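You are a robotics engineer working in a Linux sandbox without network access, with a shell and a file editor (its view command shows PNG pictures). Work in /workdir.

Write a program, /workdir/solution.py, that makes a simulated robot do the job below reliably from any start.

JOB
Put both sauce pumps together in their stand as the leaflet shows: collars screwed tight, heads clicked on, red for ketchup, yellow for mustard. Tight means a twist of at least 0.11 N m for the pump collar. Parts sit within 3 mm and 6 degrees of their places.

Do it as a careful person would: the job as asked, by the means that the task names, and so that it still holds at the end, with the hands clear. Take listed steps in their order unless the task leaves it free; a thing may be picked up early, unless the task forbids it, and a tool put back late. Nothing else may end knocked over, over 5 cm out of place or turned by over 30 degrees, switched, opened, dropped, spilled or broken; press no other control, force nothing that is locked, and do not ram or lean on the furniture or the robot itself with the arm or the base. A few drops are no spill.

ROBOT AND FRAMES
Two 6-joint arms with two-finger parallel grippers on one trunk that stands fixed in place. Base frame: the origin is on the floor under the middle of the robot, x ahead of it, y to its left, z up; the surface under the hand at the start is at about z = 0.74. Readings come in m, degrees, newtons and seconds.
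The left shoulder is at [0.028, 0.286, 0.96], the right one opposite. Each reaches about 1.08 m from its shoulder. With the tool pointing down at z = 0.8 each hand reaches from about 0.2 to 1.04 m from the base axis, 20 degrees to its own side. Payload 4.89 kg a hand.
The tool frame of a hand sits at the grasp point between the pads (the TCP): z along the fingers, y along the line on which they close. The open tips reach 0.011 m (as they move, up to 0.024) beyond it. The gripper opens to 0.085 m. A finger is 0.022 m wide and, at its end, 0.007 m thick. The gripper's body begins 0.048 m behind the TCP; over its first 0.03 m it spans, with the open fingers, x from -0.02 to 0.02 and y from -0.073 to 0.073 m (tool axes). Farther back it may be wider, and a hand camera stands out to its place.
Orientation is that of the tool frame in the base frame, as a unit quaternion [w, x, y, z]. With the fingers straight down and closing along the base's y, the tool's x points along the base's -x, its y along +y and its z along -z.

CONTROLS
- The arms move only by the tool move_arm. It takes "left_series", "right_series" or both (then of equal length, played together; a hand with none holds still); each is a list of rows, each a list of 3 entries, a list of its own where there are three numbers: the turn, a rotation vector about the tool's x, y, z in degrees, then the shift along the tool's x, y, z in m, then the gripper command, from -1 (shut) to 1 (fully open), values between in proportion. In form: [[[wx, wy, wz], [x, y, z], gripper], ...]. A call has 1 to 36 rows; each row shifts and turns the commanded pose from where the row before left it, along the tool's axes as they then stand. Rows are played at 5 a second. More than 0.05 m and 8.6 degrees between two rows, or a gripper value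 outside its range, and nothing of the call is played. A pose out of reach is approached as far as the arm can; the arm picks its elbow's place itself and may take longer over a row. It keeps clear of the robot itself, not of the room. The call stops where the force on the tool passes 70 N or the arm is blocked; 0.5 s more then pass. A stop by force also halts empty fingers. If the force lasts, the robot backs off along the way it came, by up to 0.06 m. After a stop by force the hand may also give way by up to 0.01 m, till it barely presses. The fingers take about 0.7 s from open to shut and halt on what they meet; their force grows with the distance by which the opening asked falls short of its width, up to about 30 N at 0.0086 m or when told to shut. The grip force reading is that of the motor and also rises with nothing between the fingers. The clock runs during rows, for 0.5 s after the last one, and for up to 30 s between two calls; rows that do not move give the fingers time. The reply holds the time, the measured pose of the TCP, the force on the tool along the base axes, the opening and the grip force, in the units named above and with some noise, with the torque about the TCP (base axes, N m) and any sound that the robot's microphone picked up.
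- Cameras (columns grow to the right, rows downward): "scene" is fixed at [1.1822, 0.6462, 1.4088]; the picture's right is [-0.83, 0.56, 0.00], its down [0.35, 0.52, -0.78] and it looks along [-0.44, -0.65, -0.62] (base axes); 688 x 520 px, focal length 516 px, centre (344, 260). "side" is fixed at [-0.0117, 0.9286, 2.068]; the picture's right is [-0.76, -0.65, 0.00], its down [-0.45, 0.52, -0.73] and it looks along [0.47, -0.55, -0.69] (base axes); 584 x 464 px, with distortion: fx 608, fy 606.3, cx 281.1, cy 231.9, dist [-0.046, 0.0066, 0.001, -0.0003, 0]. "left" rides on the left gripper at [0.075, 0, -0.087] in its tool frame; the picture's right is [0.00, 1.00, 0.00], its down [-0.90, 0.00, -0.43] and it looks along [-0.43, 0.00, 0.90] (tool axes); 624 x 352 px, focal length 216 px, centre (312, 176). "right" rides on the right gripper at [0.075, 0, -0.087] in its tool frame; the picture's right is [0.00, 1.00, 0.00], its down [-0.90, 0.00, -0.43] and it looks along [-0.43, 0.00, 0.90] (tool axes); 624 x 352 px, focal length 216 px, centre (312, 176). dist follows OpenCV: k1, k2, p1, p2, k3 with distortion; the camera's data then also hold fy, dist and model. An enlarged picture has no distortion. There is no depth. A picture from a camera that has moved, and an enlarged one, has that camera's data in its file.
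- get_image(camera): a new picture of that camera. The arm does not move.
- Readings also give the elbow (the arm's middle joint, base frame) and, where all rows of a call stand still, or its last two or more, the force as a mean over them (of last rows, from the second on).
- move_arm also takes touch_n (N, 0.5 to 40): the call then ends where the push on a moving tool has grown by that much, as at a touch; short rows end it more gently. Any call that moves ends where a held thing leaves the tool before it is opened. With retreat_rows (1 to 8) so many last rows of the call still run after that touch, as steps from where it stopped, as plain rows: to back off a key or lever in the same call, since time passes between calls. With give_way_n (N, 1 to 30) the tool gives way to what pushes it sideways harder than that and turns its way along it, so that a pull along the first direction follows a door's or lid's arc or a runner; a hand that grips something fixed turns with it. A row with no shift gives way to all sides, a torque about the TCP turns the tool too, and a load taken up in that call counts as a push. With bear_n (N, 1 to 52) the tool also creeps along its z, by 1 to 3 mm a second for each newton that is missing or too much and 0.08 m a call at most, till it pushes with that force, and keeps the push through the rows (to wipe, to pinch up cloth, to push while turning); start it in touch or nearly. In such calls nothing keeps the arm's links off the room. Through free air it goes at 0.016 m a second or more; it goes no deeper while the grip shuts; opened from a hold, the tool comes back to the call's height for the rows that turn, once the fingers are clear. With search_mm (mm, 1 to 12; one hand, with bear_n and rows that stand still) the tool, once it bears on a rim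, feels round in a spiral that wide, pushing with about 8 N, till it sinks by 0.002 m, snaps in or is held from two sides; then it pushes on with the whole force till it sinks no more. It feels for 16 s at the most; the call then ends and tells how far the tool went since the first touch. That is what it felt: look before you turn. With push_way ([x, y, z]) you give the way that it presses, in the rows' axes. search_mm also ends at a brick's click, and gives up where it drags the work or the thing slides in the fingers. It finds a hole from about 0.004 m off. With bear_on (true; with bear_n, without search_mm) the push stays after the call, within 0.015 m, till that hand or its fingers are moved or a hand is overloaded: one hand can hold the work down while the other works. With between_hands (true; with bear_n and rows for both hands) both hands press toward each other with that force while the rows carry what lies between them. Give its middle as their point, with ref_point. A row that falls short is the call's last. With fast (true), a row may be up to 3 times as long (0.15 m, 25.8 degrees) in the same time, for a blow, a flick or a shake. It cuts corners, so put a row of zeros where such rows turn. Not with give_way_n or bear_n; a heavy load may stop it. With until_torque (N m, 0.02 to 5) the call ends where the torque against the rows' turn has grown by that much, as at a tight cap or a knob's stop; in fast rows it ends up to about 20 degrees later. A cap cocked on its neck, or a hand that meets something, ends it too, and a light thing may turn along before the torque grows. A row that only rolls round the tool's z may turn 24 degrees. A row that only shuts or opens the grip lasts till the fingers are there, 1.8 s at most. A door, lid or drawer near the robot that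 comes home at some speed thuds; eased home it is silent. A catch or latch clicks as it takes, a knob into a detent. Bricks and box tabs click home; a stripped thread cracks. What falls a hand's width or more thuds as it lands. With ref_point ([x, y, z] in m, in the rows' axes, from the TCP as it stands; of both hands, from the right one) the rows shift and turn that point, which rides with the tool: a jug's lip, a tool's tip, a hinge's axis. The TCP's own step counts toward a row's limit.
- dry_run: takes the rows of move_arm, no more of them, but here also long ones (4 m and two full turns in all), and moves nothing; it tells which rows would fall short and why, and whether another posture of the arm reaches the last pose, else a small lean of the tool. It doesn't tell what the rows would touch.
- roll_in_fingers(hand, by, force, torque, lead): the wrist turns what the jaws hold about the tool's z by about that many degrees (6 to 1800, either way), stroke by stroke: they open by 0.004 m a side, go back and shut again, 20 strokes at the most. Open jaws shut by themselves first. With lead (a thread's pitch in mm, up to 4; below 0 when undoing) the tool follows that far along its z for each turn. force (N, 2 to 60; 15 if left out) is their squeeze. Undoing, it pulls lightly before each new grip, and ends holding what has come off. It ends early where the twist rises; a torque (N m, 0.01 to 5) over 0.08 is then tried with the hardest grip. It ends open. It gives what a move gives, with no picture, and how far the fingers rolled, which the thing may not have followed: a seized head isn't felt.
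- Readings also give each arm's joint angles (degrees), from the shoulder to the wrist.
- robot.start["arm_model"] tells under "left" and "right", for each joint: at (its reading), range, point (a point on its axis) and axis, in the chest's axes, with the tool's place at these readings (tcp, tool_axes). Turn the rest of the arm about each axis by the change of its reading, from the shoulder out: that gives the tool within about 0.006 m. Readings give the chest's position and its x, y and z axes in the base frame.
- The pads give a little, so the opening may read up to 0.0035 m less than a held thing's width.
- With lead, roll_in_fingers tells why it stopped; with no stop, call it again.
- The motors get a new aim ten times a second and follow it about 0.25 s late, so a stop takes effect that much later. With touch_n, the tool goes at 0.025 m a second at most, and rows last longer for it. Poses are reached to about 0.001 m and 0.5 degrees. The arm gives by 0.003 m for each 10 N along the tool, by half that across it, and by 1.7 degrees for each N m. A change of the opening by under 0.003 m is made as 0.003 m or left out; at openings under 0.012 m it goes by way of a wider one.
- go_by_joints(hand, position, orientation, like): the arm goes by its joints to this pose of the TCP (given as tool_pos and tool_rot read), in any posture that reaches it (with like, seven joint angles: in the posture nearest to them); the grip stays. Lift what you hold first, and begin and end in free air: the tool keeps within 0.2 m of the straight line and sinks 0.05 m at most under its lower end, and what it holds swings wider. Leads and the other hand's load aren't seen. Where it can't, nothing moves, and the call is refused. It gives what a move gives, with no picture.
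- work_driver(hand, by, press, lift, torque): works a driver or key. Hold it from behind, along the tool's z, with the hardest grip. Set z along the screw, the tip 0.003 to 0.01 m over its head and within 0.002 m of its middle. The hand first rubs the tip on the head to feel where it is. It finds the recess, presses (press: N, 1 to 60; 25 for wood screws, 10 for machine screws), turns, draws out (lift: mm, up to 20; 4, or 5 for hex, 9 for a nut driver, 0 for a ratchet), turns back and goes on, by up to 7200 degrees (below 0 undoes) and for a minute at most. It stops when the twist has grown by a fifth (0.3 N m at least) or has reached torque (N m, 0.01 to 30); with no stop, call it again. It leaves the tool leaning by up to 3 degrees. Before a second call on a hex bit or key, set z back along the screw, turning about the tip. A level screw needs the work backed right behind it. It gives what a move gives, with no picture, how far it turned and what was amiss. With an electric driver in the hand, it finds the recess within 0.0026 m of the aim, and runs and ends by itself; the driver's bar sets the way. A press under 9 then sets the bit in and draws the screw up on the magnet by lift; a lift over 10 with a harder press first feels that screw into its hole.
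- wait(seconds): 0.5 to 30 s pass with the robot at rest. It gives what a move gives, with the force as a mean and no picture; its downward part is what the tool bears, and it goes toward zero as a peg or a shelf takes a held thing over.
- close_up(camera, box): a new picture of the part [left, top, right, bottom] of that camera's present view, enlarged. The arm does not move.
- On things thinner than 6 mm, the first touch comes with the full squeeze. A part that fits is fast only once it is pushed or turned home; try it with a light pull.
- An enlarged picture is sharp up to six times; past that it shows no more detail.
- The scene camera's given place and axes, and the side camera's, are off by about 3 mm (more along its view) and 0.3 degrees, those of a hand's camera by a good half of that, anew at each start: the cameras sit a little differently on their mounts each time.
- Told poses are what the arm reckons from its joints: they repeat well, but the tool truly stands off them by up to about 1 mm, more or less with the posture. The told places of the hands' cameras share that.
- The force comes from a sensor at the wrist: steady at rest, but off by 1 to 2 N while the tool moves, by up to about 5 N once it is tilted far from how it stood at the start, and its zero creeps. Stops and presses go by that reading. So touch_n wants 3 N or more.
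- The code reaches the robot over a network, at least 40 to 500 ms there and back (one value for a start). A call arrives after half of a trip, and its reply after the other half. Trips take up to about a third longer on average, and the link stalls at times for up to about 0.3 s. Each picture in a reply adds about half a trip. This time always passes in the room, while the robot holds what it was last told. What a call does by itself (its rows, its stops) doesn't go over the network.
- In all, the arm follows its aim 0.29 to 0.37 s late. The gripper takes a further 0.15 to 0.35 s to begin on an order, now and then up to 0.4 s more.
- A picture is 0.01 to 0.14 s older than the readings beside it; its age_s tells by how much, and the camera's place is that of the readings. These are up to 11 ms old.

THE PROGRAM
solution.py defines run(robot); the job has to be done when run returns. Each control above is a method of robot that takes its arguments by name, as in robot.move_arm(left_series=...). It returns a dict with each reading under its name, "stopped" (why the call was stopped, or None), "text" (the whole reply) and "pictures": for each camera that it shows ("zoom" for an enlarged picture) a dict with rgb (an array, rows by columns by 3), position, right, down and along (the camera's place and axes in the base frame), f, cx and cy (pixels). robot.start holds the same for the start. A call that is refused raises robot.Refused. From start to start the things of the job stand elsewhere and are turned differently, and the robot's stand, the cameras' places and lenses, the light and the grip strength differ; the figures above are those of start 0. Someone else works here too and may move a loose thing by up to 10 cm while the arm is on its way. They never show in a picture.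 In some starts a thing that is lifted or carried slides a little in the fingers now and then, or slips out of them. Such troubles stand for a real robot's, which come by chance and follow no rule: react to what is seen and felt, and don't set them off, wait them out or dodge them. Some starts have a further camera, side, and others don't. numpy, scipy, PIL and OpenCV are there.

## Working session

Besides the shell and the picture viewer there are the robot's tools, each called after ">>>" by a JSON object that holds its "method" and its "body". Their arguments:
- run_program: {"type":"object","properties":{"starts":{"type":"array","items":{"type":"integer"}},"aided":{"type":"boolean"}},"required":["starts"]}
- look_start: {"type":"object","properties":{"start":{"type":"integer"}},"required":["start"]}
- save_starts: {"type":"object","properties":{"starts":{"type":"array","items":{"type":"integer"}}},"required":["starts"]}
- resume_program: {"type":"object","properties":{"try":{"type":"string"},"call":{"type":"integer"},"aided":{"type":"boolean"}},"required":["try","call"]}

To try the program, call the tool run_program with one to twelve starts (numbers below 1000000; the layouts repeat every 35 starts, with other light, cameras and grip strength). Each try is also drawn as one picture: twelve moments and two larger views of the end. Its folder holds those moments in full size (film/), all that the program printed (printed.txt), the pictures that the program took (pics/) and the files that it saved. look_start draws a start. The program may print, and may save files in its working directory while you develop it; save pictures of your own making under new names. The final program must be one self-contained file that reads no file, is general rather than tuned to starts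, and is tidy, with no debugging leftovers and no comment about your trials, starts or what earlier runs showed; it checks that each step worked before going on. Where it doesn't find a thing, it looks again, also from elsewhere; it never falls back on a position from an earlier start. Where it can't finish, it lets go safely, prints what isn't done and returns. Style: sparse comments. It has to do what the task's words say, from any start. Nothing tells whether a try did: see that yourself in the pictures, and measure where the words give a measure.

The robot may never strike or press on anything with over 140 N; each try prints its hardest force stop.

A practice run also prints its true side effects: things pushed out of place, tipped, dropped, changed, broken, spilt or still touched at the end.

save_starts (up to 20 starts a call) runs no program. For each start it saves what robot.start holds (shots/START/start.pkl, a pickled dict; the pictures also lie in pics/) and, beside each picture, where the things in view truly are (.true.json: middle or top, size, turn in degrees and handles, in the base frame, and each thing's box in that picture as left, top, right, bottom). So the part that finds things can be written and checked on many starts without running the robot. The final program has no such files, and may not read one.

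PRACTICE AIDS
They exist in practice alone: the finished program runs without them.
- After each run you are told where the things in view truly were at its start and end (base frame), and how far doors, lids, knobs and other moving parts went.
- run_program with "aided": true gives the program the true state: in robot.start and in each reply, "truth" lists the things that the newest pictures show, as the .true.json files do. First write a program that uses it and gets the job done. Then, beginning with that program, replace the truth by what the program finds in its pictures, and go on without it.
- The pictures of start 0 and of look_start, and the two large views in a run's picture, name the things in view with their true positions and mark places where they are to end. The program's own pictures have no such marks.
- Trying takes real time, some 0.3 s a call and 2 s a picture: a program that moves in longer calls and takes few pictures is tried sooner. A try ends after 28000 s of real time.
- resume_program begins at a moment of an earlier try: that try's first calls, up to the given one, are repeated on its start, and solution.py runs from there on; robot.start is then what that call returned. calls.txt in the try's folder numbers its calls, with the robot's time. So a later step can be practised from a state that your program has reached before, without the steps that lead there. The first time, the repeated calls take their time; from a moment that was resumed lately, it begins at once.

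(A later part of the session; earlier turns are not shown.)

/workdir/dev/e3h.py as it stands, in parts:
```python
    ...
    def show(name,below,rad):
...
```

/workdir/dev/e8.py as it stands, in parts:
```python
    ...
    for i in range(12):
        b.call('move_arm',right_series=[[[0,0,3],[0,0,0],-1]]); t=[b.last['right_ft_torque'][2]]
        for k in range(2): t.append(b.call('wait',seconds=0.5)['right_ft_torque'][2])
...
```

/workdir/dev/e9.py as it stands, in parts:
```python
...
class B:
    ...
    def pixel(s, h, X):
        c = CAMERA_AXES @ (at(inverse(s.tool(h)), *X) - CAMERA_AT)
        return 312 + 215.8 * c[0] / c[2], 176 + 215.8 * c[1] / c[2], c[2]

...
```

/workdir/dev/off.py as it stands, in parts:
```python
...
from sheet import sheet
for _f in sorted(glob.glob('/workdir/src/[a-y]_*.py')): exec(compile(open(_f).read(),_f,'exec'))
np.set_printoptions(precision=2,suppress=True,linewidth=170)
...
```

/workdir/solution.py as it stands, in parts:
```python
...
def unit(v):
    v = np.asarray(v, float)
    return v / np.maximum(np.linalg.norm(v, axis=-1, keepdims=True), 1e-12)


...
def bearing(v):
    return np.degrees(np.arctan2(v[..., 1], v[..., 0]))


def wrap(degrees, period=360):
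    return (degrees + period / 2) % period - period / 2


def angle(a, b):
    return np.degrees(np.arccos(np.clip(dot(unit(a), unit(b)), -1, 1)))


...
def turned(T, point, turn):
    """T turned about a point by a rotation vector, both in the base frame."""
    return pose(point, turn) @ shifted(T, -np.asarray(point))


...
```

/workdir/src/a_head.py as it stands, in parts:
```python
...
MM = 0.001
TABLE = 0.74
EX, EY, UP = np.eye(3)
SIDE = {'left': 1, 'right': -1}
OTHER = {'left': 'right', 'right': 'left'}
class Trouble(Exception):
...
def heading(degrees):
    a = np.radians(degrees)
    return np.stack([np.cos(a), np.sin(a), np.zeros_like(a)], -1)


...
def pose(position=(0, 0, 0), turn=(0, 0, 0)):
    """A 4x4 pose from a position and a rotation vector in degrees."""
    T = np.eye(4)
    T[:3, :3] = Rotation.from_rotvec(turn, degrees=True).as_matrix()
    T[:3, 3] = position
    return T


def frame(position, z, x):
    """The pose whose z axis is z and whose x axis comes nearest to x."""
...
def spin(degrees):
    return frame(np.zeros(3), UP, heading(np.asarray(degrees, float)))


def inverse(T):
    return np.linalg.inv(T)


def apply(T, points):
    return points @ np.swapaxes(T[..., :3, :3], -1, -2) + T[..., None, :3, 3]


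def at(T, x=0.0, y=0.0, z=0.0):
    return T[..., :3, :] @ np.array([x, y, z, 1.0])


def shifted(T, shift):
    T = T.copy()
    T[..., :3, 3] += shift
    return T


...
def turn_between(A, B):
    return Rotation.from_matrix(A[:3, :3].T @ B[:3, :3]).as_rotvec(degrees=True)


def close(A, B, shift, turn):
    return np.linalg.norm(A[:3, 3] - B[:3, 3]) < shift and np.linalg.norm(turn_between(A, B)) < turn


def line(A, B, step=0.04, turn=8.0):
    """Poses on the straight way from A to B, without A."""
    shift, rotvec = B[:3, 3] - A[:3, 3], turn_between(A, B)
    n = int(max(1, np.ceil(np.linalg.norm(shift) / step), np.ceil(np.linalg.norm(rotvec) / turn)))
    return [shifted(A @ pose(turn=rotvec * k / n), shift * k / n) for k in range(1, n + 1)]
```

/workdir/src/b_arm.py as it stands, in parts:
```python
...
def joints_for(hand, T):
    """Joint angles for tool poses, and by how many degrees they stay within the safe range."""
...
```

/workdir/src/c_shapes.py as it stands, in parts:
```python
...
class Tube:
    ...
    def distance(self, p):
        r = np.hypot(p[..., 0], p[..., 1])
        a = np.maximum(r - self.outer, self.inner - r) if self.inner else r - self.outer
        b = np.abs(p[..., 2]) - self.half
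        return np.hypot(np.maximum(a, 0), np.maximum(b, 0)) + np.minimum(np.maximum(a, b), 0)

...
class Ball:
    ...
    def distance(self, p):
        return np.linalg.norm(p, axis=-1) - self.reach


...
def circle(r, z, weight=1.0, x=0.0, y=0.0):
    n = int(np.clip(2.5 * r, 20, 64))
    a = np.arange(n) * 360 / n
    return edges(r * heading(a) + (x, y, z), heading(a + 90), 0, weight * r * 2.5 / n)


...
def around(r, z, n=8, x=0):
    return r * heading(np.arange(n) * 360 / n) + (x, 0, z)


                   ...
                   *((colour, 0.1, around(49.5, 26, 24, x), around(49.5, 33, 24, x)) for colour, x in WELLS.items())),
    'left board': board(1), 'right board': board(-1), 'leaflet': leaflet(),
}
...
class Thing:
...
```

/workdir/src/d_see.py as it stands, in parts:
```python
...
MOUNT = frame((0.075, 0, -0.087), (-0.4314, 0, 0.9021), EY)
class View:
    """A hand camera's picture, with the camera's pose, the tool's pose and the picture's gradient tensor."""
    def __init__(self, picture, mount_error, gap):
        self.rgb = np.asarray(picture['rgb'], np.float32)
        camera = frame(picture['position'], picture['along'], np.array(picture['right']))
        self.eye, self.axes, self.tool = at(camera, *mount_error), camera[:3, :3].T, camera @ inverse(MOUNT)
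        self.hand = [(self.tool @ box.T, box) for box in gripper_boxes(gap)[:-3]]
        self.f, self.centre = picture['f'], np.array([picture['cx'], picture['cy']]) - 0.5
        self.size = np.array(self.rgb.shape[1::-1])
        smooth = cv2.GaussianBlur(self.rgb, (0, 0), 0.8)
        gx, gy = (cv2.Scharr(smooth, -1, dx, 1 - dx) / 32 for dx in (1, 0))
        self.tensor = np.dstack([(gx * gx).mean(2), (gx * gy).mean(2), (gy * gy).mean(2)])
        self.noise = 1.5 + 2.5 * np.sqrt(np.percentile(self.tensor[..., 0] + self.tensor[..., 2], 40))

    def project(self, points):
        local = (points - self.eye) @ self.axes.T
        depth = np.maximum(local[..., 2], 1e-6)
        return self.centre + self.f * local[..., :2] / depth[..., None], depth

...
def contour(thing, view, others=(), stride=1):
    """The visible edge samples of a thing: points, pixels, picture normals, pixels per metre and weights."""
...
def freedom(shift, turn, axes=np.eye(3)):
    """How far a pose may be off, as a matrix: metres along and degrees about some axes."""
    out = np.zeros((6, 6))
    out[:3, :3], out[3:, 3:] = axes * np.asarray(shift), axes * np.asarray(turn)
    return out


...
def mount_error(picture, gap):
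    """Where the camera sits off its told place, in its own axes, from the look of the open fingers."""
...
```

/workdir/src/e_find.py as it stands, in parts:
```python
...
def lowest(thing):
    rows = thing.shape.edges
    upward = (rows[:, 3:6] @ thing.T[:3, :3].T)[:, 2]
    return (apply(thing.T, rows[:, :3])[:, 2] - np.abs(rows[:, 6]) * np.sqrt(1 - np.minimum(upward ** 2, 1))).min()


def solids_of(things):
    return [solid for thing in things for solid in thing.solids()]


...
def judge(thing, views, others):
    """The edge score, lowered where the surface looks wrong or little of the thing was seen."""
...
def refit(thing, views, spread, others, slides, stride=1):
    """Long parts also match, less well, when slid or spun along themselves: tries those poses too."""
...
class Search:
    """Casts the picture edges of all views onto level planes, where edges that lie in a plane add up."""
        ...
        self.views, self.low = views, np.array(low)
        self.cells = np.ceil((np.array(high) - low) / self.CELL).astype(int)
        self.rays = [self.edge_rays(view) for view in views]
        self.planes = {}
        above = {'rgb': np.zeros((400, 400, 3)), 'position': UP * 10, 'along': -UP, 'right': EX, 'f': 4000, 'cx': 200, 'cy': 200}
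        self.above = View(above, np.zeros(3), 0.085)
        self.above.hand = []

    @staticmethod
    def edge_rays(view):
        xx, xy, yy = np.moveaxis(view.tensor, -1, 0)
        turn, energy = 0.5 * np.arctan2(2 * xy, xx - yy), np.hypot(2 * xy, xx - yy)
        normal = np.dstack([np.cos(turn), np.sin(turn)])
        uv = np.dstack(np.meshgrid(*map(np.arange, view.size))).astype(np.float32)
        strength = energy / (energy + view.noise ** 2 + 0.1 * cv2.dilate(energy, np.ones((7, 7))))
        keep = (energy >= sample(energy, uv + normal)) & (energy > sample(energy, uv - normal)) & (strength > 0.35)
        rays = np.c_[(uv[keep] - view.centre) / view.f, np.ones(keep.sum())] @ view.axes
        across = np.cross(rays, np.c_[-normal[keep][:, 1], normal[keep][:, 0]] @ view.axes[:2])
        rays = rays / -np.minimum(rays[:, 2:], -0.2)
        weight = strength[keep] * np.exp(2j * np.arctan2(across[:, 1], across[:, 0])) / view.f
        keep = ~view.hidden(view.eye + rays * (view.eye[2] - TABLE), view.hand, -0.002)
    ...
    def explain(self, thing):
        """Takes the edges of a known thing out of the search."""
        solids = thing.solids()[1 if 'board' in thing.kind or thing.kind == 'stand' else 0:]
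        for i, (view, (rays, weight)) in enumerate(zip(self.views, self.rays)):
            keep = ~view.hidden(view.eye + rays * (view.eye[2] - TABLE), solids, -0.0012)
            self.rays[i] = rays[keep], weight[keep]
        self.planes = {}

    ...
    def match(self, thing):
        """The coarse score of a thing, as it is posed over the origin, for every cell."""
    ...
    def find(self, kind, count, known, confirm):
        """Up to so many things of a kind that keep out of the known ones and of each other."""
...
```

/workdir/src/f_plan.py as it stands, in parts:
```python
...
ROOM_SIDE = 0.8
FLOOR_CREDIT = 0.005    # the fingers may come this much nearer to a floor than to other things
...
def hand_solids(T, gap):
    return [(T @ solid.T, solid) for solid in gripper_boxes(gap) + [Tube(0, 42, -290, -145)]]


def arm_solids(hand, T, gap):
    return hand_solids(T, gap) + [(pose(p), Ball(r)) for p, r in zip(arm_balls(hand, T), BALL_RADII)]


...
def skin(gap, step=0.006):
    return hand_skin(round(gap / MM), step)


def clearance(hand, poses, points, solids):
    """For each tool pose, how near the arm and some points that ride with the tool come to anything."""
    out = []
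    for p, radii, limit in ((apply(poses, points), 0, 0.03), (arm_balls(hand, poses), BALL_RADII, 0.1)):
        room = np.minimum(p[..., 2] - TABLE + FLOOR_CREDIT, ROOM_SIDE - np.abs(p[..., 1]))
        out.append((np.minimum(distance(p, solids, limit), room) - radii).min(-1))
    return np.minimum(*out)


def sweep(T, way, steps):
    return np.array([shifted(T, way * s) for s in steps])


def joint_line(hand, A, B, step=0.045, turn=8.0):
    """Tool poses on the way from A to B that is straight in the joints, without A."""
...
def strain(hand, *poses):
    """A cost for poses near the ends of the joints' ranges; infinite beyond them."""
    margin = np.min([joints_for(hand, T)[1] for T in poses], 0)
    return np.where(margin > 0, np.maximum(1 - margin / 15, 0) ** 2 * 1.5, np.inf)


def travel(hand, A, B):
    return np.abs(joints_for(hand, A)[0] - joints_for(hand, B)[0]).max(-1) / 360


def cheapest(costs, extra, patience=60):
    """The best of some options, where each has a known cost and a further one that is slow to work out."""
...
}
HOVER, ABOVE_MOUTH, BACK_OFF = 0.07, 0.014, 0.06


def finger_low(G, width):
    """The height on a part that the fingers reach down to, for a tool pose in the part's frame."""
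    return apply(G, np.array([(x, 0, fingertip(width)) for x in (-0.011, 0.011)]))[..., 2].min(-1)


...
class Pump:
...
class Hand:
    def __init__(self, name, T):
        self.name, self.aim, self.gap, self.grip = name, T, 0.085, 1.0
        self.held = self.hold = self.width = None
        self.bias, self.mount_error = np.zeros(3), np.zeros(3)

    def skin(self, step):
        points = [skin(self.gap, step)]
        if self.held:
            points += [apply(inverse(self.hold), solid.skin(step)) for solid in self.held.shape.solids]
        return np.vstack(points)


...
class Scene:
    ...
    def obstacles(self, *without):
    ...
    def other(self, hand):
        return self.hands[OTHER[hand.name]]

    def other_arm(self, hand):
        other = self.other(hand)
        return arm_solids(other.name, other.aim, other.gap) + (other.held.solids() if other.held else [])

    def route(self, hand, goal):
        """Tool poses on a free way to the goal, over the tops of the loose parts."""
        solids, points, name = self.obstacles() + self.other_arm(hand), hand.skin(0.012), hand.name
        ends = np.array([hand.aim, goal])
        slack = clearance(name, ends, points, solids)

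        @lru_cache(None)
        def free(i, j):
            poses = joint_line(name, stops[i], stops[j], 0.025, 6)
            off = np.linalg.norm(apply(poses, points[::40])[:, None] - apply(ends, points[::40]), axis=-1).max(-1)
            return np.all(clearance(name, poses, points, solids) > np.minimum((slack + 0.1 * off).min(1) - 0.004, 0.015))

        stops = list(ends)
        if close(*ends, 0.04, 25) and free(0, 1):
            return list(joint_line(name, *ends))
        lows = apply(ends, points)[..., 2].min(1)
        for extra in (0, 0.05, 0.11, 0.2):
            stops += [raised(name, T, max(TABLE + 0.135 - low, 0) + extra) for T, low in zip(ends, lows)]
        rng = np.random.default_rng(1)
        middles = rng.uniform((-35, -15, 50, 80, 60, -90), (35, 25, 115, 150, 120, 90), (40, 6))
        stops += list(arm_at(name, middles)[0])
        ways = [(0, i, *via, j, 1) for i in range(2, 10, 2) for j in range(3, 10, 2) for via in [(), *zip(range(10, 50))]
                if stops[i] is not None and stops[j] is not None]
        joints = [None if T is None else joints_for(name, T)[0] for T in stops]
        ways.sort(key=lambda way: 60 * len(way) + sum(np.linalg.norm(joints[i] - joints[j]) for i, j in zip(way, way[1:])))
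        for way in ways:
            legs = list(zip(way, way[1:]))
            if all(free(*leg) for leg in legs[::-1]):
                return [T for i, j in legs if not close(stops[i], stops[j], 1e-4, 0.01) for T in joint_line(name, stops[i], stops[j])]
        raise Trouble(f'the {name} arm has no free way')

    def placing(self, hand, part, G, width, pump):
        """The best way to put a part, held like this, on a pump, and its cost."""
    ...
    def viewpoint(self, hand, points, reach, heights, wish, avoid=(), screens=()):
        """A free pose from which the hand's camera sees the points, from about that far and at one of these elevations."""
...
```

```bash
cd /workdir; python3 - <<'E'
import re
p='src/f_plan.py'; s=open(p).read()
s=s.replace('''def clearance(hand, poses, points, solids):''','''def clearance(hand, poses, points, solids, side=ROOM_SIDE):''')
s=s.replace('''ROOM_SIDE - np.abs(p[..., 1]))''','''side - np.abs(p[..., 1]))''')
s=s.replace('''        slack = clearance(name, ends, points, solids)
''','''        slack = clearance(name, ends, points, solids, ROOM_SIDE + 0.03)
''')
s=s.replace('''            return np.all(clearance(name, poses, points, solids) > np.minimum((slack + 0.1 * off).min(1) - 0.004, 0.015))''',
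'''            needed = np.minimum((slack + 0.1 * off).min(1) - 0.004, 0.015)
            return np.all(clearance(name, poses, points, solids, ROOM_SIDE + 0.03) > needed)''')
s=s.replace('''                return [T for i, j in legs if not close(stops[i], stops[j], 1e-4, 0.01) for T in joint_line(name, stops[i], stops[j])]''',
'''                legs = [(stops[i], stops[j]) for i, j in legs if not close(stops[i], stops[j], 1e-4, 0.01)]
                return [T for A, B in legs for T in (*joint_line(name, A, B), B)]''')
s=s.replace('''            return list(joint_line(name, *ends))''','''            return [*joint_line(name, *ends), goal]''')
s=s.replace('''        self.name, self.aim, self.gap, self.grip = name, T, 0.085, 1.0
        self.held = self.hold = self.width = None
        self.bias, self.mount_error = np.zeros(3), np.zeros(3)
''','''        self.name, self.aim, self.gap, self.grip = name, T, OPEN, 1.0
        self.held = self.hold = self.width = None
        self.bias, self.mount_error, self.calm = np.zeros(6), np.zeros(3), 1

    def ask(self, opening):
        self.gap, self.grip = opening, min(2 * opening / OPEN - 1, 1.0)
''')
s+='''
    def wrench(self, pump):
        """Which hand holds the barrel from the side and where, and the poses for a stroke of the other on the collar."""
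        axis, ways = pump.parts['cover'].T[:3, 3], np.arange(0, 360, 10)
        level = heading(ways) * np.sin(np.radians(HOLD_LEAN)) - UP * np.cos(np.radians(HOLD_LEAN))
        holds = frame(axis + UP * HOLD_HEIGHT - level * HOLD_BACK, level, -UP)
        options = [(hand, T) for hand in self.hands.values() for T in holds]
        costs = [strain(hand.name, T, T @ pose(-UP * HOLD_AWAY)) + travel(hand.name, hand.aim, T) for hand, T in options]
        solids, strokes = self.obstacles(*(part for kind, part in pump.parts.items() if kind != 'stand')), {}

        def crowding(k):
            holder, hold = options[k]
            room = clearance(holder.name, sweep(hold, -hold[:3, 2], (0, 0.04, HOLD_AWAY)), skin(HOLD_OPENING), solids).min()
            if room < 0.003:
                return np.inf
            name = OTHER[holder.name]
            middle = frame(axis + UP * TURN_HEIGHT, -UP, -EX)
            rolls = middle @ spin(SIDE[name] * joints_for(name, middle)[0][5] + np.arange(-160, 161, 8))
            arm = arm_solids(holder.name, hold, 0.044)
            free = np.isfinite(strain(name, rolls, shifted(rolls, UP * HOVER)))
            for poses in (rolls, shifted(rolls, UP * HOVER)):
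                free &= clearance(name, poses, skin(TURN_OPENING, 0.012), solids + arm[8:]) > 0.012
            stroke = max(np.split(np.arange(len(free)), np.flatnonzero(~free)), key=len)[1:32]
            strokes[k] = rolls[stroke]
            return np.inf if len(stroke) < 9 else 2 * max(1 - room / 0.02, 0) + 20 / len(stroke) - 0.64

        _, k = cheapest(np.array(costs), crowding)
        if k is None:
            raise Trouble('no room for two hands at the pump')
        return *options[k], strokes[k]
'''
s=s.replace('''HOVER, ABOVE_MOUTH, BACK_OFF = 0.07, 0.014, 0.06
''','''HOVER, ABOVE_MOUTH, BACK_OFF = 0.07, 0.014, 0.06
# The holding hand takes the cover's boss and the barrel's hexagon together. Heights are over the cover's foot.
HOLD_LEAN, HOLD_HEIGHT, HOLD_BACK, HOLD_AWAY, HOLD_OPENING = 82, 0.0245, 0.0125, 0.08, 0.062
TURN_HEIGHT, TURN_OPENING = 0.0655, 0.05
''')
open(p,'w').write(s)
p='src/a_head.py'; s=open(p).read()
s=s.replace("TABLE = 0.74\n","TABLE = 0.74\nOPEN = 0.085\n")
open(p,'w').write(s)
E
cat > src/g_rig.py <<'E'


# ---------------------------------------------------------------- the robot

class Rig(Scene):
    """Moves the arms and takes pictures, and keeps track of both."""

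    def __init__(self, robot):
        views = {name: View(robot.start['pictures'][name], np.zeros(3), OPEN) for name in SIDE}
        super().__init__({name: Hand(name, view.tool) for name, view in views.items()})
        self.robot, self.reading, self.lenses = robot, robot.start, views
        for hand in self.hands.values():
            self.compare(hand, hand.aim)

    def read(self, hand, what):
        return np.array(self.reading[f'{hand.name}_{what}'], float)

    def tool(self, hand):
        """The tool's pose as last read, in the frame that its camera's pictures are in."""
        turn = Rotation.from_rotvec(hand.bias[3:], degrees=True) * Rotation.from_quat(np.roll(self.read(hand, 'tool_rot'), -1))
        return pose(self.read(hand, 'tool_pos') + hand.bias[:3], turn.as_rotvec(degrees=True))

    def compare(self, hand, pictured):
        T = self.tool(hand)
        hand.bias = hand.bias + np.r_[pictured[:3, 3] - T[:3, 3], T[:3, :3] @ turn_between(T, pictured)]

    def take(self, reading, moved=()):
        """Rows go on from the commanded pose, which isn't told: it is reckoned from the rows and the readings."""
        self.reading = reading
        for hand in self.hands.values():
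            now, hand.gap = self.tool(hand), float(self.read(hand, 'finger_gap'))
            upset = reading['stopped'] or not close(now, hand.aim, 0.0025, 1.5)
            if upset or hand in moved:
                hand.calm = 0 if upset else hand.calm + 1
                share = 1 / np.clip(hand.calm, 1, 4)
                hand.aim = shifted(hand.aim @ pose(turn=turn_between(hand.aim, now) * share), (now - hand.aim)[:3, 3] * share)
            if hand.held:
                hand.held.T = now @ inverse(hand.hold)

    def play(self, paths, **options):
        """Moves the tools through their poses, and tells whether that went without a stop."""
        count = max(map(len, paths.values()))
        for first in range(0, count, 36):
            series, moved = {}, []
            for hand, poses in paths.items():
                poses = [hand.aim] + [poses[min(k, len(poses) - 1)] for k in range(first, min(count, first + 36))]
                series[hand.name + '_series'] = [
                    [turn_between(A, B).round(4).tolist(), (inverse(A) @ B)[:3, 3].round(6).tolist(), float(hand.grip)]
                    for A, B in zip(poses, poses[1:])]
                moved += [hand] * any(not close(hand.aim, T, 1e-6, 1e-4) for T in poses)
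                hand.aim = poses[-1]
            wanted = {hand: hand.aim for hand in paths}
            try:
                self.take(self.robot.move_arm(**series, **options), moved)
            except self.robot.Refused as refusal:
                self.take(self.robot.wait(seconds=0.5))
                raise Trouble(f'a move was refused: {refusal}')
            debug('play', self, paths, options)
            if self.reading['stopped'] or any(not close(hand.aim, T, 0.004, 2) for hand, T in wanted.items()):
                return False
        return True

    def fingers(self, hand, opening):
        hand.ask(opening)
        self.play({hand: [hand.aim]})

    def creep(self, hand, *legs, touch=5):
        """Goes to each pose in turn, in steps of the given length, until the tool meets something."""
        poses = [hand.aim]
        for goal, step in legs:
            poses += line(poses[-1], goal, step, 3)
        return self.play({hand: poses[1:]}, touch_n=touch)

    def go(self, hand, goal, opening=None):
        """Takes a free way to the goal."""
        self.make_room(hand, goal)
        if opening is not None:
            hand.ask(opening)
        try:
            way = self.route(hand, goal)
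        except Trouble:
            self.park(self.other(hand))
            way = self.route(hand, goal)
        if not self.play({hand: way}):
            raise Trouble(f'the {hand.name} arm was stopped on its way')

    def make_room(self, hand, *poses):
        if clearance(hand.name, np.array(poses), hand.skin(0.012), self.other_arm(hand), np.inf, -np.inf).min() < 0.015:
            self.park(self.other(hand))

    def park(self, hand):
        goal = frame((0.5, 0.42 * SIDE[hand.name], 1.06), -UP, -EX)
        if not close(hand.aim, goal, 0.01, 5) and not self.play({hand: self.route(hand, goal)}):
            raise Trouble(f'the {hand.name} arm was stopped on its way')

    def pixels(self, hand, points):
        local, lens = apply(inverse(self.tool(hand) @ MOUNT), points), self.lenses[hand.name]
        return np.clip(lens.centre + lens.f * local[:, :2] / np.maximum(local[:, 2:], 0.02), 0, lens.size)

    def enlarge(self, hand, middle, share):
        """A new picture of that share of the hand camera's width, round a pixel."""
        size = self.lenses[hand.name].size
        half = np.clip(share, 1 / 6, 1) * size / 2
        middle = np.clip(middle, half, size - half)
        box = np.rint(np.r_[middle - half, middle + half]).astype(int).tolist()
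        picture = self.robot.close_up(camera=hand.name, box=box)['pictures']['zoom']
        self.compare(hand, View.camera(picture) @ inverse(MOUNT))
        return picture

    def view(self, hand, picture):
        view = View(picture, hand.mount_error, hand.gap)
        view.hand += hand_solids(self.other(hand).aim, self.other(hand).gap)
        debug('view', self, hand, view)
        return view

    def look(self, hand, points):
        uv = self.pixels(hand, points)
        share = 1.1 * (np.ptp(uv, axis=0) / self.lenses[hand.name].size).max()
        return self.view(hand, self.enlarge(hand, (uv.min(0) + uv.max(0)) / 2, share))

    def calibrate(self):
        """Finds how each camera sits on its hand, from the open fingers."""
        self.play({hand: line(hand.aim, shifted(hand.aim, UP * (1.05 - hand.aim[2, 3]))) for hand in self.hands.values()})
        for hand in self.hands.values():
            picture = self.enlarge(hand, self.lenses[hand.name].size * (0.5, 0.676), 0.5)
            error, score = mount_error(picture, hand.gap)
            hand.mount_error = error * (score > 0.25)
            debug('note', f'{hand.name} mount {error * 1000} {score:.2f}')

    def scan(self, shift=np.zeros(3)):
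        """Pictures of the whole table from above; both arms sweep toward the left."""
        def spot(hand, k):
            side = SIDE[hand.name]
            k = k if side > 0 else 7 - k
            T = frame(np.zeros(3), -UP + EX * 0.25 * (k % 2), -side * EY)
            return shifted(T, shift + ((0.69, 0.87)[k % 2], side * (0.08 * k - 0.03), 1.135) - at(T @ MOUNT))

        hands, views = list(self.hands.values()), []
        for hand in hands[::-1]:
            self.go(hand, spot(hand, 0), None if hand.held else OPEN)
        for k in range(8):
            if k and not self.play({hand: line(hand.aim, spot(hand, k)) for hand in hands}):
                raise Trouble('the arms were stopped over the table')
            for hand in hands:
                column = self.pixels(hand, np.array([(0.8, hand.aim[1, 3], TABLE)]))[0, 0]
                views.append(self.view(hand, self.enlarge(hand, (column, 0), 0.564)))
                views[-1].hand += hand.held.solids() if hand.held else []
        return views
E
python3 - <<'E'
p='/workdir/src/f_plan.py'; s=open(p).read()
s=s.replace("def clearance(hand, poses, points, solids, side=ROOM_SIDE):","def clearance(hand, poses, points, solids, side=ROOM_SIDE, floor=TABLE - FLOOR_CREDIT):")
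s=s.replace("p[..., 2] - TABLE + FLOOR_CREDIT,","p[..., 2] - floor,")
open(p,'w').write(s)
p='/workdir/src/d_see.py'; s=open(p).read()
s=s.replace("        camera = frame(picture['position'], picture['along'], np.array(picture['right']))\n","        camera = self.camera(picture)\n")
s=s.replace('''    def project(self, points):''','''    @staticmethod
    def camera(picture):
        return frame(picture['position'], picture['along'], np.array(picture['right']))

    def project(self, points):''')
open(p,'w').write(s)
E
grep -n "stopped\|heard\|out of reach" runs/0*/printed.txt | grep -o "stop=stopped.*" | cut -c1-260 | sed 's/row [0-9]*/row N/' | sort | uniq -c | sort -rn | head
```

```text
      7 stop=stopped in row N (right hand): the torque grew by the amount asked; the commanded pose is now the measured one ['stopped in row 3 (right hand): the torque grew by the amount asked; the commanded pose is now the measured one']
      2 stop=stopped in row N (right hand): the torque grew by the amount asked; the commanded pose is now the measured one ['stopped in row 2 (right hand): the torque grew by the amount asked; the commanded pose is now the measured one']
      2 stop=stopped in row N (left hand): the force on the tool changed by as much as was asked; the commanded pose now lies on the row's line, as far along as the tool got ["stopped in row 9 (left hand): the force on the tool changed by as much as was asked; the com
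      1 stop=stopped in row N (right hand): the force on the tool changed by as much as was asked; the commanded pose now lies on the row's line, as far along as the tool got ["stopped in row 21 (right hand): the force on the tool changed by as much as was asked; the
      1 stop=stopped in row N (left hand): the force on the tool changed by as much as was asked; the commanded pose now lies on the row's line, as far along as the tool got ["stopped in row 8 (left hand): the force on the tool changed by as much as was asked; the com
      1 stop=stopped in row N (left hand): the force on the tool changed by as much as was asked; the commanded pose now lies on the row's line, as far along as the tool got ["stopped in row 26 (left hand): the force on the tool changed by as much as was asked; the c
      1 stop=stopped in row N (left hand): the force on the tool changed by as much as was asked; the commanded pose now lies on the row's line, as far along as the tool got ["stopped in row 14 (left hand): the force on the tool changed by as much as was asked; the c
```

```bash
cd /workdir; cat > src/h_job.py <<'E'


# ---------------------------------------------------------------- the job

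class Missing(Trouble):
    """A thing is not where it was thought to be."""


SEARCH_ORDER = ('left board', 'right board', 'stand', 'leaflet', 'jar', 'cover', 'head', 'barrel', 'collar', 'plunger', 'spring', 'ball')
LANDMARKS = {'jar': 'stand', 'cover': 'jar', 'barrel': 'cover', 'ball': 'barrel', 'spring': 'barrel', 'plunger': 'barrel',
             'collar': 'barrel', 'head': 'cover'}
PITCH, TIGHT, TIGHT_HEIGHT = 0.003, 0.18, 94.5


def body(thing):
    return np.vstack([apply(thing.T, solid.skin(0.02)) for solid in thing.shape.solids])


def holds(gap, width):
    return max(0.45 * width, width - 0.007) < gap < width + 0.007


class Job(Rig):
    def __init__(self, robot):
        super().__init__(robot)
        self.pumps = [Pump(colour) for colour in WELLS]
        self.mistaken, self.refused = [], []

    def loose(self, kind):
        taken = [part for pump in self.pumps for part in pump.parts.values()] + [hand.held for hand in self.hands.values()]
        return [thing for thing in self.things if thing.kind == kind and thing not in taken]

    def others(self, *without):
        return solids_of([thing for thing in self.things if thing not in without])

    def survey(self, shift=np.zeros(3)):
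        """Finds everything that is neither held nor on a pump."""
        search = Search(self.scan(shift), (0.44, -0.64), (1.12, 0.64))
        built = [part for pump in self.pumps for kind, part in pump.parts.items() if kind != 'stand']
        held, known = [hand.held for hand in self.hands.values() if hand.held], []

        def credible(thing):
            return not any(kind == thing.kind and np.linalg.norm(thing.middle - place) < 0.008 for kind, place in self.mistaken)

        for kind in SEARCH_ORDER:
            count = 1 if kind in FLAT else 2 - sum(part.kind == kind for part in built + held)
            found = search.find(kind, count, known, credible) if count else []
            known += found
            if kind == 'stand':
                if not found:
                    raise Missing('the stand is not to be seen')
                self.set_stand(found[0], built)
                known += built
                for part in built:
                    search.explain(part)
        self.things = known + held
        debug('survey', self, search.views)

    def set_stand(self, stand, built):
        former = self.pumps[0].parts.get('stand')
        stand.T = frame((*stand.T[:2, 3], TABLE), UP, stand.T[:3, 0])
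        if former and not close(former.T, stand.T, 0.006, 3):
            for part in built:
                part.T = stand.T @ inverse(former.T) @ part.T
        for pump in self.pumps:
            pump.parts['stand'] = stand

    def choose(self, pump, kind):
        """A head by its colour; else the part from the board on which that head began."""
        parts = [part for part in self.loose(kind) if kind != 'head' or part.colour == pump.colour]
        if not parts:
            raise Missing(f'no {kind} is to be seen')
        heads = {head.colour: head.middle for head in self.loose('head')}
        return min(parts, key=lambda part: sum(np.linalg.norm(part.middle - place) * (1 if colour == pump.colour else -1)
                                               for colour, place in heads.items()))

    # ------------------------------------------------------------ picking up

    def inspect(self, hand, part):
        """Measures a loose part, and what is next to it, from close by."""
        points = body(part)
        view = self.look(hand, points + 0.012 * unit(points - part.middle))
        trial, others = Thing(part.kind, part.T), self.others(part)
        spread = freedom((0.003, 0.003, 0.001), (1, 1, 5) if part.axis[2] > 0.999 else 4)
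        refit(fit(trial, [view], spread, others, 600), [view], spread, others, trial.axis[2] < 0.7)
        score = judge(trial, [view], others)
        debug('fit', self, 'inspect', [view], trial, part.T, others, score)
        if score < 0.25 or trial.colour != part.colour:
            self.mistaken.append((part.kind, part.middle))
            raise Missing(f'the {part.kind} is not where it was')
        for floor in (TABLE, BOARD_TOP):
            if abs(lowest(trial) - floor) < 0.0025:
                ray = trial.middle - view.eye
                trial.T = shifted(trial.T, ray * (floor - lowest(trial)) / min(ray[2], -0.5 * np.linalg.norm(ray)))
        part.T = trial.T
        for thing in self.things:
            if thing is not part and distance(points, thing.solids()).min() < 0.02:
                trial = fit(Thing(thing.kind, thing.T), [view], freedom((0.002, 0.002, 0), 0), self.others(thing))
                thing.T = trial.T if trial.score > 0.4 and trial.seen > 0.05 else thing.T

    def pick(self, part, onward, prepare, lift=0.05):
        """Takes a part in a way that suits what comes next, and returns the hand that has it."""
        both, hand = list(self.hands.values()), None
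        for looks_taken in range(5):
            grasp = hand and self.grasp(part, [hand], onward, lift, self.refused)[1]
            grasp = grasp or self.grasp(part, both, onward, lift, self.refused)[1]
            if grasp is None:
                return None
            if grasp.hand is hand and close(hand.aim, grasp.hover, 0.012 * looks_taken, 10 * looks_taken):
                break
            hand = grasp.hand
            debug('grasp', self, part, grasp)
            prepare(grasp)
            self.make_room(hand, grasp.T, grasp.lifted)
            self.go(hand, grasp.hover, grasp.opening)
            self.inspect(hand, part)
        else:
            raise Trouble(f'the {part.kind} does not keep still')
        hand.ask(grasp.opening)
        self.play({hand: line(hand.aim, grasp.hover, 0.01, 4) + [grasp.hover] * 2})
        self.creep(hand, (grasp.T @ pose(-UP * 0.008), 0.005), (grasp.T, 0.002))
        if close(self.tool(hand), grasp.T, 0.003, 2):
            if self.reading['stopped']:
                self.play({hand: [shifted(hand.aim, UP * 0.001)]})
            self.fingers(hand, 0)
            debug('note', f'shut {hand.gap * 1000:.1f} for {grasp.width * 1000:.1f}')
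            if holds(hand.gap, grasp.width):
                hand.held, hand.hold, hand.width = part, inverse(part.T) @ grasp.T, grasp.width
                self.creep(hand, (shifted(hand.aim, UP * lift), 0.005), touch=12)
                if self.reading['stopped'] and holds(hand.gap, hand.width):
                    self.creep(hand, (grasp.T, 0.003))
                else:
                    self.check_hold(hand)
                    return hand
            hand.held, part.T = None, grasp.T @ inverse(hand.hold) if hand.held else part.T
            self.fingers(hand, grasp.opening)
        self.refused.append(grasp.T)
        self.play({hand: line(hand.aim, hand.aim @ pose(-UP * HOVER), 0.01)})
        raise Trouble(f'the {part.kind} could not be taken')

    def check_hold(self, hand):
        if not holds(hand.gap, hand.width):
            kind = hand.held.kind
            self.things.remove(hand.held)
            hand.held = None
            raise Missing(f'the {kind} has slipped out')

    # ------------------------------------------------------------ putting on

    def post_watcher(self, hand, pump, kind, way, width, *poses):
        """Brings the other hand's camera to where it sees the mouth from the side, square to this hand's view."""
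        watcher, mouth = self.other(hand), pump.mouth(kind)[:3, 3]
        points = mouth + np.vstack([around(0.012, z) for z in (0.002, 0.02)])
        own = unit(at(way.hover @ MOUNT) - mouth)
        poses = (*poses, shifted(way.hover, UP * 0.05), way.hover, way.final, way.away)
        avoid = [solid for T in poses for solid in arm_solids(hand.name, T, OPEN)]
        goal = self.viewpoint(watcher, points, 0.27, (25, 38), lambda back: 3 * (back @ own) ** 2, avoid, hand_solids(way.hover, width))
        if not close(watcher.aim, goal, 0.01, 3):
            self.go(watcher, goal, OPEN)

    def observe(self, hand, pump, part):
        """Pictures of a part at its pump from both hands, made to agree on where the pump stands."""
        landmark, mouth = pump.parts[LANDMARKS[part.kind]], pump.mouth(part.kind)[:3, 3]
        points = body(landmark)
        near = (np.linalg.norm((points - mouth)[:, :2], axis=1) < 0.055) & (points[:, 2] > points[:, 2].max() - 0.025)
        points = np.vstack([body(part), points[near]])
        own, side = self.look(hand, points), self.look(self.other(hand), points)
        others, before = self.others(landmark), landmark.T
        turn = {'barrel': 5, 'stand': 0.3}.get(landmark.kind, 0)
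        fit(landmark, [own], freedom((0.002, 0.002, 0), (0, 0, turn)), others, 400)
        debug('fit', self, 'landmark', [own], landmark, before, others)
        twin = fit(Thing(landmark.kind, landmark.T), [side], freedom(0.002, 0), others, 800)
        debug('fit', self, 'twin', [side], twin, landmark.T, others)
        if min(landmark.score, twin.score) < 0.2:
            landmark.T = before
            raise Missing(f'the {landmark.kind} is not where it was')
        side.eye = side.eye + (landmark.T - twin.T)[:3, 3]
        if part.kind in ('collar', 'head'):
            plunger = pump.parts['plunger']
            before = plunger.T
            trial = fit(Thing('plunger', plunger.T), [own, side], freedom((0.0015, 0.0015, 0), (1, 1, 0)), self.others(plunger))
            plunger.T = trial.T if trial.score > 0.3 and trial.seen > 0.05 else plunger.T
            debug('fit', self, 'stem', [own, side], trial, before, self.others(plunger))
        return [own, side]

    def measure(self, part, views):
        """Fits a part near its expected pose, or, failing that, farther from it. Returns how well it was seen."""
        others, best = self.others(part), None
        for shift, turn in ((0.0015, 2), (0.005, 8)):
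            spread = freedom(shift, 0 if part.kind == 'ball' else turn)
            trial = refit(fit(Thing(part.kind, part.T), views, spread, others, 1500), views, spread * 0.5, others, False)
            best = trial if best is None or trial.score > best.score + 0.03 else best
        debug('fit', self, 'part', views, best, part.T, others)
        part.T = best.T if best.score > 0.25 else part.T
        return best.score

    def align(self, hand, pump):
        """Brings the held part over its mouth, by what both cameras show."""
        part = hand.held
        way = self.placing(hand, part, hand.hold, hand.width, pump)[1]
        for _ in range(4):
            if way is None:
                break
            self.post_watcher(hand, pump, part.kind, way, hand.width)
            if not close(hand.aim, way.hover, 0.02, 10):
                self.go(hand, shifted(way.hover, UP * 0.025))
            arrived = self.creep(hand, (way.hover, 0.005), (way.hover, 1))
            self.check_hold(hand)
            views = self.observe(hand, pump, part)
            if self.measure(part, views) < 0.25:
                raise Trouble(f'the {part.kind} is not to be seen in the fingers')
            hand.hold = inverse(part.T) @ views[0].tool
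            way = self.placing(hand, part, hand.hold, hand.width, pump)[1]
            if arrived and way and close(hand.aim, way.hover, 0.003, 2.5):
                return way
        raise Trouble(f'the {part.kind} cannot be lined up as it is held')

    def lower(self, hand, way):
        """Lowers the held part through its mouth, and tells whether it got to its seat."""
        legs = [(way.hover, 0.001), (way.hover, 1), (shifted(way.entry, UP * 0.004), 0.004)]
        depth, head = (way.entry - way.final)[2, 3], hand.held.kind == 'head'
        if depth > 0.02:
            legs += [(shifted(way.entry, -UP * 0.004), 0.0015), (shifted(way.final, UP * 0.006), 0.004)]
        legs = [leg for leg in legs if leg[0][2, 3] > way.final[2, 3]]
        self.creep(hand, *legs, (shifted(way.final, -UP * 0.0012 * (way.drop == 0)), 0.0015))
        self.check_hold(hand)
        short = (self.tool(hand) - way.final)[2, 3]
        debug('note', f'lowered: short {short * 1000:.1f} of depth {depth * 1000:.1f}, drop {way.drop * 1000:.1f}')
        if head and short < depth - 0.0005:
            self.creep(hand, (shifted(way.final, -UP * 0.016), 0.0015), touch=24)
            return True
        return short < 0.002

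    def release(self, hand, way):
        self.fingers(hand, way.opening)
        hand.held = None
        self.play({hand: line(hand.aim, hand.aim @ pose(-UP * 0.02), 0.005) + line(hand.aim @ pose(-UP * 0.02), way.away, 0.02) + [way.away]})

    def seated(self, hand, pump, part, height=None):
        """Looks whether a part sits at its place."""
        views = self.observe(hand, pump, part)
        seat = pump.seat(part.kind, height)
        score, off = self.measure(part, views), (part.T - seat)[:3, 3]
        debug('note', f'seated: score {score:.2f} off {off * 1000} tilt {angle(part.axis, UP):.1f} yaw {wrap(bearing(part.T[:3, 0]) - bearing(seat[:3, 0])):.1f}')
        if score < 0.25:
            raise Missing(f'the {part.kind} is not to be seen on the pump')
        askew = part.kind == 'head' and angle(part.T[:3, 0], seat[:3, 0]) > 3.5
        if abs(off[2]) > 0.002 or np.linalg.norm(off[:2]) > 0.003 or angle(part.axis, UP) > 4 or askew:
            return False
        part.T = frame((*part.T[:2, 3], seat[2, 3]), part.axis if part.kind == 'plunger' else UP, part.T[:3, 0])
        return True

    def put_on(self, pump, kind):
        hand = next((hand for hand in self.hands.values() if hand.held), None)
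        if hand is None:
            part = self.choose(pump, kind)

            def prepare(grasp):
                way = self.placing(grasp.hand, part, inverse(part.T) @ grasp.T, grasp.width, pump)[1]
                self.post_watcher(grasp.hand, pump, kind, way, grasp.width, grasp.hover, grasp.T)

            hand = self.pick(part, lambda hand, G, width: self.placing(hand, part, G, width, pump)[0], prepare)
            if hand is None:
                raise Trouble(f'the {kind} cannot be taken as it lies')
        part, way = hand.held, self.align(hand, pump)
        if not self.lower(hand, way):
            self.play({hand: line(hand.aim, way.hover, 0.005)})
            raise Trouble(f'the {kind} caught on its way down')
        self.release(hand, way)
        if kind in ('ball', 'spring'):
            part.T = pump.seat(kind)
        elif not self.seated(hand, pump, part):
            raise Trouble(f'the {kind} does not sit right')
        pump.parts[kind] = part
        self.mistaken, self.refused = [], []

    # ------------------------------------------------------------ the collar

    def steady(self, holder, hold, pump):
        """Takes hold of the barrel from the side, so that it cannot turn with the collar."""
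        jar, cover = pump.parts['jar'], pump.parts['cover']
        self.go(holder, hold @ pose(-UP * HOLD_AWAY), HOLD_OPENING)
        view, across = self.look(holder, np.vstack([body(cover), body(pump.parts['collar'])])), hold[:3, 1]
        trial = fit(Thing('cover', cover.T), [view], freedom((0.001, 0.002, 0.001), 0, hold[:3, :3]), self.others(cover), 600)
        debug('fit', self, 'hold', [view], trial, cover.T, self.others(cover))
        if trial.score < 0.2:
            raise Missing('the pump is not where it was')
        hold = shifted(hold, across * (across @ (trial.T - cover.T)[:3, 3]))
        if not self.creep(holder, (hold, 0.005)):
            raise Trouble('the holding hand met something')
        self.fingers(holder, 0)
        debug('note', f'holder gap {holder.gap * 1000:.1f}')
        if not holds(holder.gap, 0.044):
            raise Trouble('the holding hand has no hold')

    def twist(self, hand):
        return self.read(hand, 'ft_torque')[2]

    def screw(self, turner, stroke):
        """Turns the collar stroke by stroke until it is tight; returns the twist reached and the angle turned."""
        total = 0
        while total < 1500:
            self.play({turner: [turner.aim] * 2})
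            idle = self.twist(turner)
            self.fingers(turner, 0)
            if not holds(turner.gap, 0.039):
                raise Trouble('the turning hand has no hold')
            used, steps = 0, len(stroke) - 1
            rows = [turner.aim @ pose(UP * PITCH * k * 8 / 360, UP * 8 * k) for k in range(1, steps + 1)]
            if self.play({turner: rows}, until_torque=0.08):
                used = 8 * steps
            else:
                used = np.argmin([np.linalg.norm(turn_between(T, turner.aim)) for T in stroke]) * 8
            twist = abs(self.twist(turner) - idle)
            while self.reading['stopped'] or twist > 0.06 and used < 8 * steps + 12:
                step = 3 if twist > 0.1 else 8
                self.play({turner: [turner.aim @ pose(UP * PITCH * step / 360, UP * step)] * 3})
                used, twist = used + step, abs(self.twist(turner) - idle)
                debug('note', f'twist {twist:.3f} at {total + used:.0f}')
                if twist >= TIGHT:
                    break
            total += used
            self.fingers(turner, TURN_OPENING)
            if twist >= TIGHT:
                break
            self.play({turner: [*stroke[::-2], stroke[0], stroke[0]]})
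        return twist, total

    def tighten(self, pump):
        collar = pump.parts['collar']
        holder, hold, stroke = self.wrench(pump)
        turner = self.other(holder)
        debug('note', f'holder {holder.name} way {bearing(hold[:3, 2]):.0f} stroke {len(stroke) * 8 - 8}')
        if clearance(turner.name, turner.aim, turner.skin(0.012), arm_solids(holder.name, hold, OPEN)) < 0.02:
            self.park(turner)
        self.steady(holder, hold, pump)
        self.go(turner, shifted(stroke[0], UP * HOVER), TURN_OPENING)
        view, before = self.look(turner, np.vstack([body(collar), body(pump.parts['plunger'])[-8:]])), collar.T
        fit(collar, [view], freedom((0.002, 0.002, 0), 0), self.others(collar), 400)
        debug('fit', self, 'turn', [view], collar, before, self.others(collar))
        stroke = shifted(stroke, (collar.T - stroke[0])[:3, 3] * (1, 1, 0))
        if not self.creep(turner, (shifted(stroke[0], UP * HOVER), 0.002), (stroke[0], 0.005)):
            raise Trouble('the turning hand met something')
        twist, total = self.screw(turner, stroke)
        debug('note', f'screwed {total:.0f} to {twist:.3f}')
        self.play({turner: line(turner.aim, shifted(turner.aim, UP * HOVER), 0.01)})
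        self.fingers(holder, HOLD_OPENING)
        self.play({holder: line(holder.aim, holder.aim @ pose(-UP * HOLD_AWAY), 0.01)})
        collar.T = pump.seat('collar', TIGHT_HEIGHT)
        if twist < TIGHT:
            raise Trouble('the collar does not get tight')

    # ------------------------------------------------------------ the whole

    def persist(self, step, *arguments):
        """Does a step, and after a mishap does it again, with a new look round where something is missing."""
        look_round = False
        for attempt in range(6):
            try:
                if look_round:
                    self.survey()
                return step(*arguments)
            except Trouble as trouble:
                print(f'{trouble}; trying again')
                look_round = isinstance(trouble, Missing)
                debug('trouble', self, trouble)
        raise Trouble('too many mishaps')

    def work(self):
        self.calibrate()
        self.persist(self.survey)
        for kind in SEATS:
            for pump in self.pumps:
                debug('note', f'=== {kind} {pump.colour}')
                self.persist(self.put_on, pump, kind)
                if kind == 'collar':
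                    self.persist(self.tighten, pump)
        for hand in self.hands.values():
            self.park(hand)


def run(robot):
    job = Job(robot)
    try:
        job.work()
    except Trouble as trouble:
        print('Not done:', trouble)
E
cat > dev/debug.py <<'E'


import os, pickle, time, traceback
np.set_printoptions(precision=1, suppress=True, linewidth=200, sign=' ')
_D = {'n': 0, 'truth': [], 'log': open('log.txt', 'w'), 'pics': 0, 't0': time.process_time()}
_N = {'sauce jar': 'jar', 'steel jar cover': 'cover', 'pump barrel': 'barrel', 'valve ball': 'ball', 'pump spring': 'spring', 'pump plunger': 'plunger',
      'pump collar': 'collar', 'red pump head': 'head', 'yellow pump head': 'head', 'sauce pump stand': 'stand'}


def _log(*a):
    print(*a, file=_D['log'], flush=True)


def _err(thing):
    c = thing.middle if thing.kind != 'head' else at(thing.T, 0.0155, 0, 0.011)
    tr = [t for t in _D['truth'] if _N.get(t['name']) == thing.kind]
    if not tr:
        return ''
    t = min(tr, key=lambda t: np.linalg.norm(c - t['centre']))
    return f" TRUE err {(c - t['centre']) * 1000} tilt {t['tilt']}"


def _overlay(view, things, others):
    im = np.ascontiguousarray(view.rgb.astype(np.uint8))
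    for t in things:
        for u, v in contour(t, view, others)[1]:
            cv2.circle(im, (int(round(u)), int(round(v))), 1, (255, 0, 255), -1)
    return im


def _save(name, im):
    os.makedirs('ov', exist_ok=True)
    _D['n'] += 1
    cv2.imwrite(f"ov/{_D['n']:03d}_{name}.jpg", im[..., ::-1], [cv2.IMWRITE_JPEG_QUALITY, 88])
    return _D['n']


def debug(what, *a):
    if what == 'start':
        robot = a[0]
        class Spy:
            Refused = robot.Refused
            start = robot.start
            def __getattr__(self, name):
                def call(**k):
                    r = getattr(robot, name)(**k)
                    _D['calls'] = _D.get('calls', 0) + 1
                    if r.get('truth'):
                        _D['truth'] = r['truth'] + [t for t in _D['truth'] if name == 'close_up' and _D.get('last') == 'close_up' and not any(
                            o['name'] == t['name'] and np.linalg.norm(np.subtract(o['centre'], t['centre'])) < 0.004 for o in r['truth'])]
                    _D['last'] = name
                    return r
                return call
        return Spy()
    if what == 'note':
        _log(' ', a[0])
        if a[0].startswith('==='):
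            _log(f"   call {_D.get('calls')} cpu {time.process_time() - _D['t0']:.0f}")
            if len(a) > 1:
                job = a[1]
                os.makedirs('state', exist_ok=True)
                pickle.dump({'things': [(t.kind, t.T, t.colour) for t in job.things],
                             'pumps': [{k: job.things.index(p) for k, p in q.parts.items()} for q in job.pumps],
                             'hands': {n: {k: v for k, v in vars(h).items() if k != 'held'} for n, h in job.hands.items()}}, open(f"state/{_D.get('calls')}.pkl", 'wb'))
    elif what == 'play':
        job, paths, options = a
        r = job.reading
        extra = [l for l in r['text'].split('\n') if l and not l.startswith(('left_', 'right_', 'chest', 'time_s', 'left joints', 'right joints', 'stopped'))]
        if r['stopped'] or extra or any(not close(job.tool(h), P[-1], 0.0025, 1.5) and len(P) <= 36 for h, P in paths.items()):
            h = next(iter(paths))
            _log(f"    [{_D.get('calls')} t{r['time_s']}] {h.name} at {job.tool(h)[:3, 3] * 1000} F {job.read(h, 'force')} gap {h.gap * 1000:.1f} {options} {(r['stopped'] or '')[:95]} {extra}")
    elif what == 'view':
        a[2].call = _D.get('calls')
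        a[2].name = a[1].name
    elif what == 'fit':
        job, tag, views, thing, before, others, *score = a
        n = _save(f'{tag}_{thing.kind}', np.hstack([_overlay(v, [thing], others) for v in views]))
        os.makedirs('fits', exist_ok=True)
        pickle.dump({'tag': tag, 'kind': thing.kind, 'T': thing.T, 'before': before, 'things': [(t.kind, t.T, t.colour) for t in job.things], 'truth': _D['truth'],
                     'views': [(v.call, v.name, v.eye, job.hands[v.name].gap, job.hands[v.name].mount_error) for v in views]}, open(f'fits/{n:03d}.pkl', 'wb'))
        old = Thing(thing.kind, before)
        _log(f"    #{n} {tag} {thing.kind} s{thing.score:.2f} seen {thing.seen:.2f}" + (f' judged {score[0]:.2f}' if score else '') +
             f" moved {(thing.middle - old.middle) * 1000} {angle(thing.axis, old.axis):.1f}d tilt {angle(thing.axis, UP):.1f}" + _err(thing))
    elif what == 'survey':
        job, views = a
        ims = [cv2.resize(_overlay(v, job.things, job.others()), None, fx=0.6, fy=0.6, interpolation=cv2.INTER_AREA) for v in views]
        n = _save('survey', np.vstack([np.hstack(ims[i:i + 4]) for i in range(0, 16, 4)]))
        _log(f'  #{n} survey ' + '; '.join(f'{t.kind[:6]} {t.score:.2f}' + (f' t{angle(t.axis, UP):.0f}' if t.axis[2] < 0.998 else '') for t in job.things))
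    elif what == 'grasp':
        job, part, g = a
        G = inverse(part.T) @ g.T
        _log(f"    grasp {g.hand.name} {part.kind} at {part.middle * 1000} tilt {angle(part.axis, UP):.0f} lean {angle(g.T[:3, 2], -UP):.0f}/{angle(G[:3, 2], -UP):.0f} low {finger_low(G, g.width) * 1000:.1f} open {g.opening * 1000:.0f}")
    elif what == 'trouble':
        _log(f"  TROUBLE [{_D.get('calls')} t{a[0].reading['time_s']}] {type(a[1]).__name__}: {a[1]}")
E
cat > dev/build.py <<'E'
import glob,re,sys,py_compile
src=''.join(open(f).read().rstrip('\n')+'\n\n\n' if i else open(f).read().rstrip('\n')+'\n\n\n' for i,f in enumerate(sorted(glob.glob('/workdir/src/[a-y]_*.py'))))
src=re.sub(r'\n{4,}','\n\n\n',src).rstrip('\n')+'\n'
if 'final' in sys.argv:
    src=''.join(l for l in src.splitlines(True) if not re.match(r'\s*(debug\(|self\.tried)',l))
else:
    src=src.replace('job = Job(robot)',"job = Job(debug('start', robot))").replace("debug('note', f'=== {kind} {pump.colour}')","debug('note', f'=== {kind} {pump.colour}', self)")
    src+=open('/workdir/dev/debug.py').read()
    for a in sys.argv[1:]: src+='\n'+open(a).read()
open('/workdir/solution.py','w').write(src); py_compile.compile('/workdir/solution.py',doraise=True); print(len(src.splitlines()),'lines')
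E
python3 dev/build.py; python3 -m pyflakes solution.py 2>/dev/null | head
```

```text
1766 lines
```

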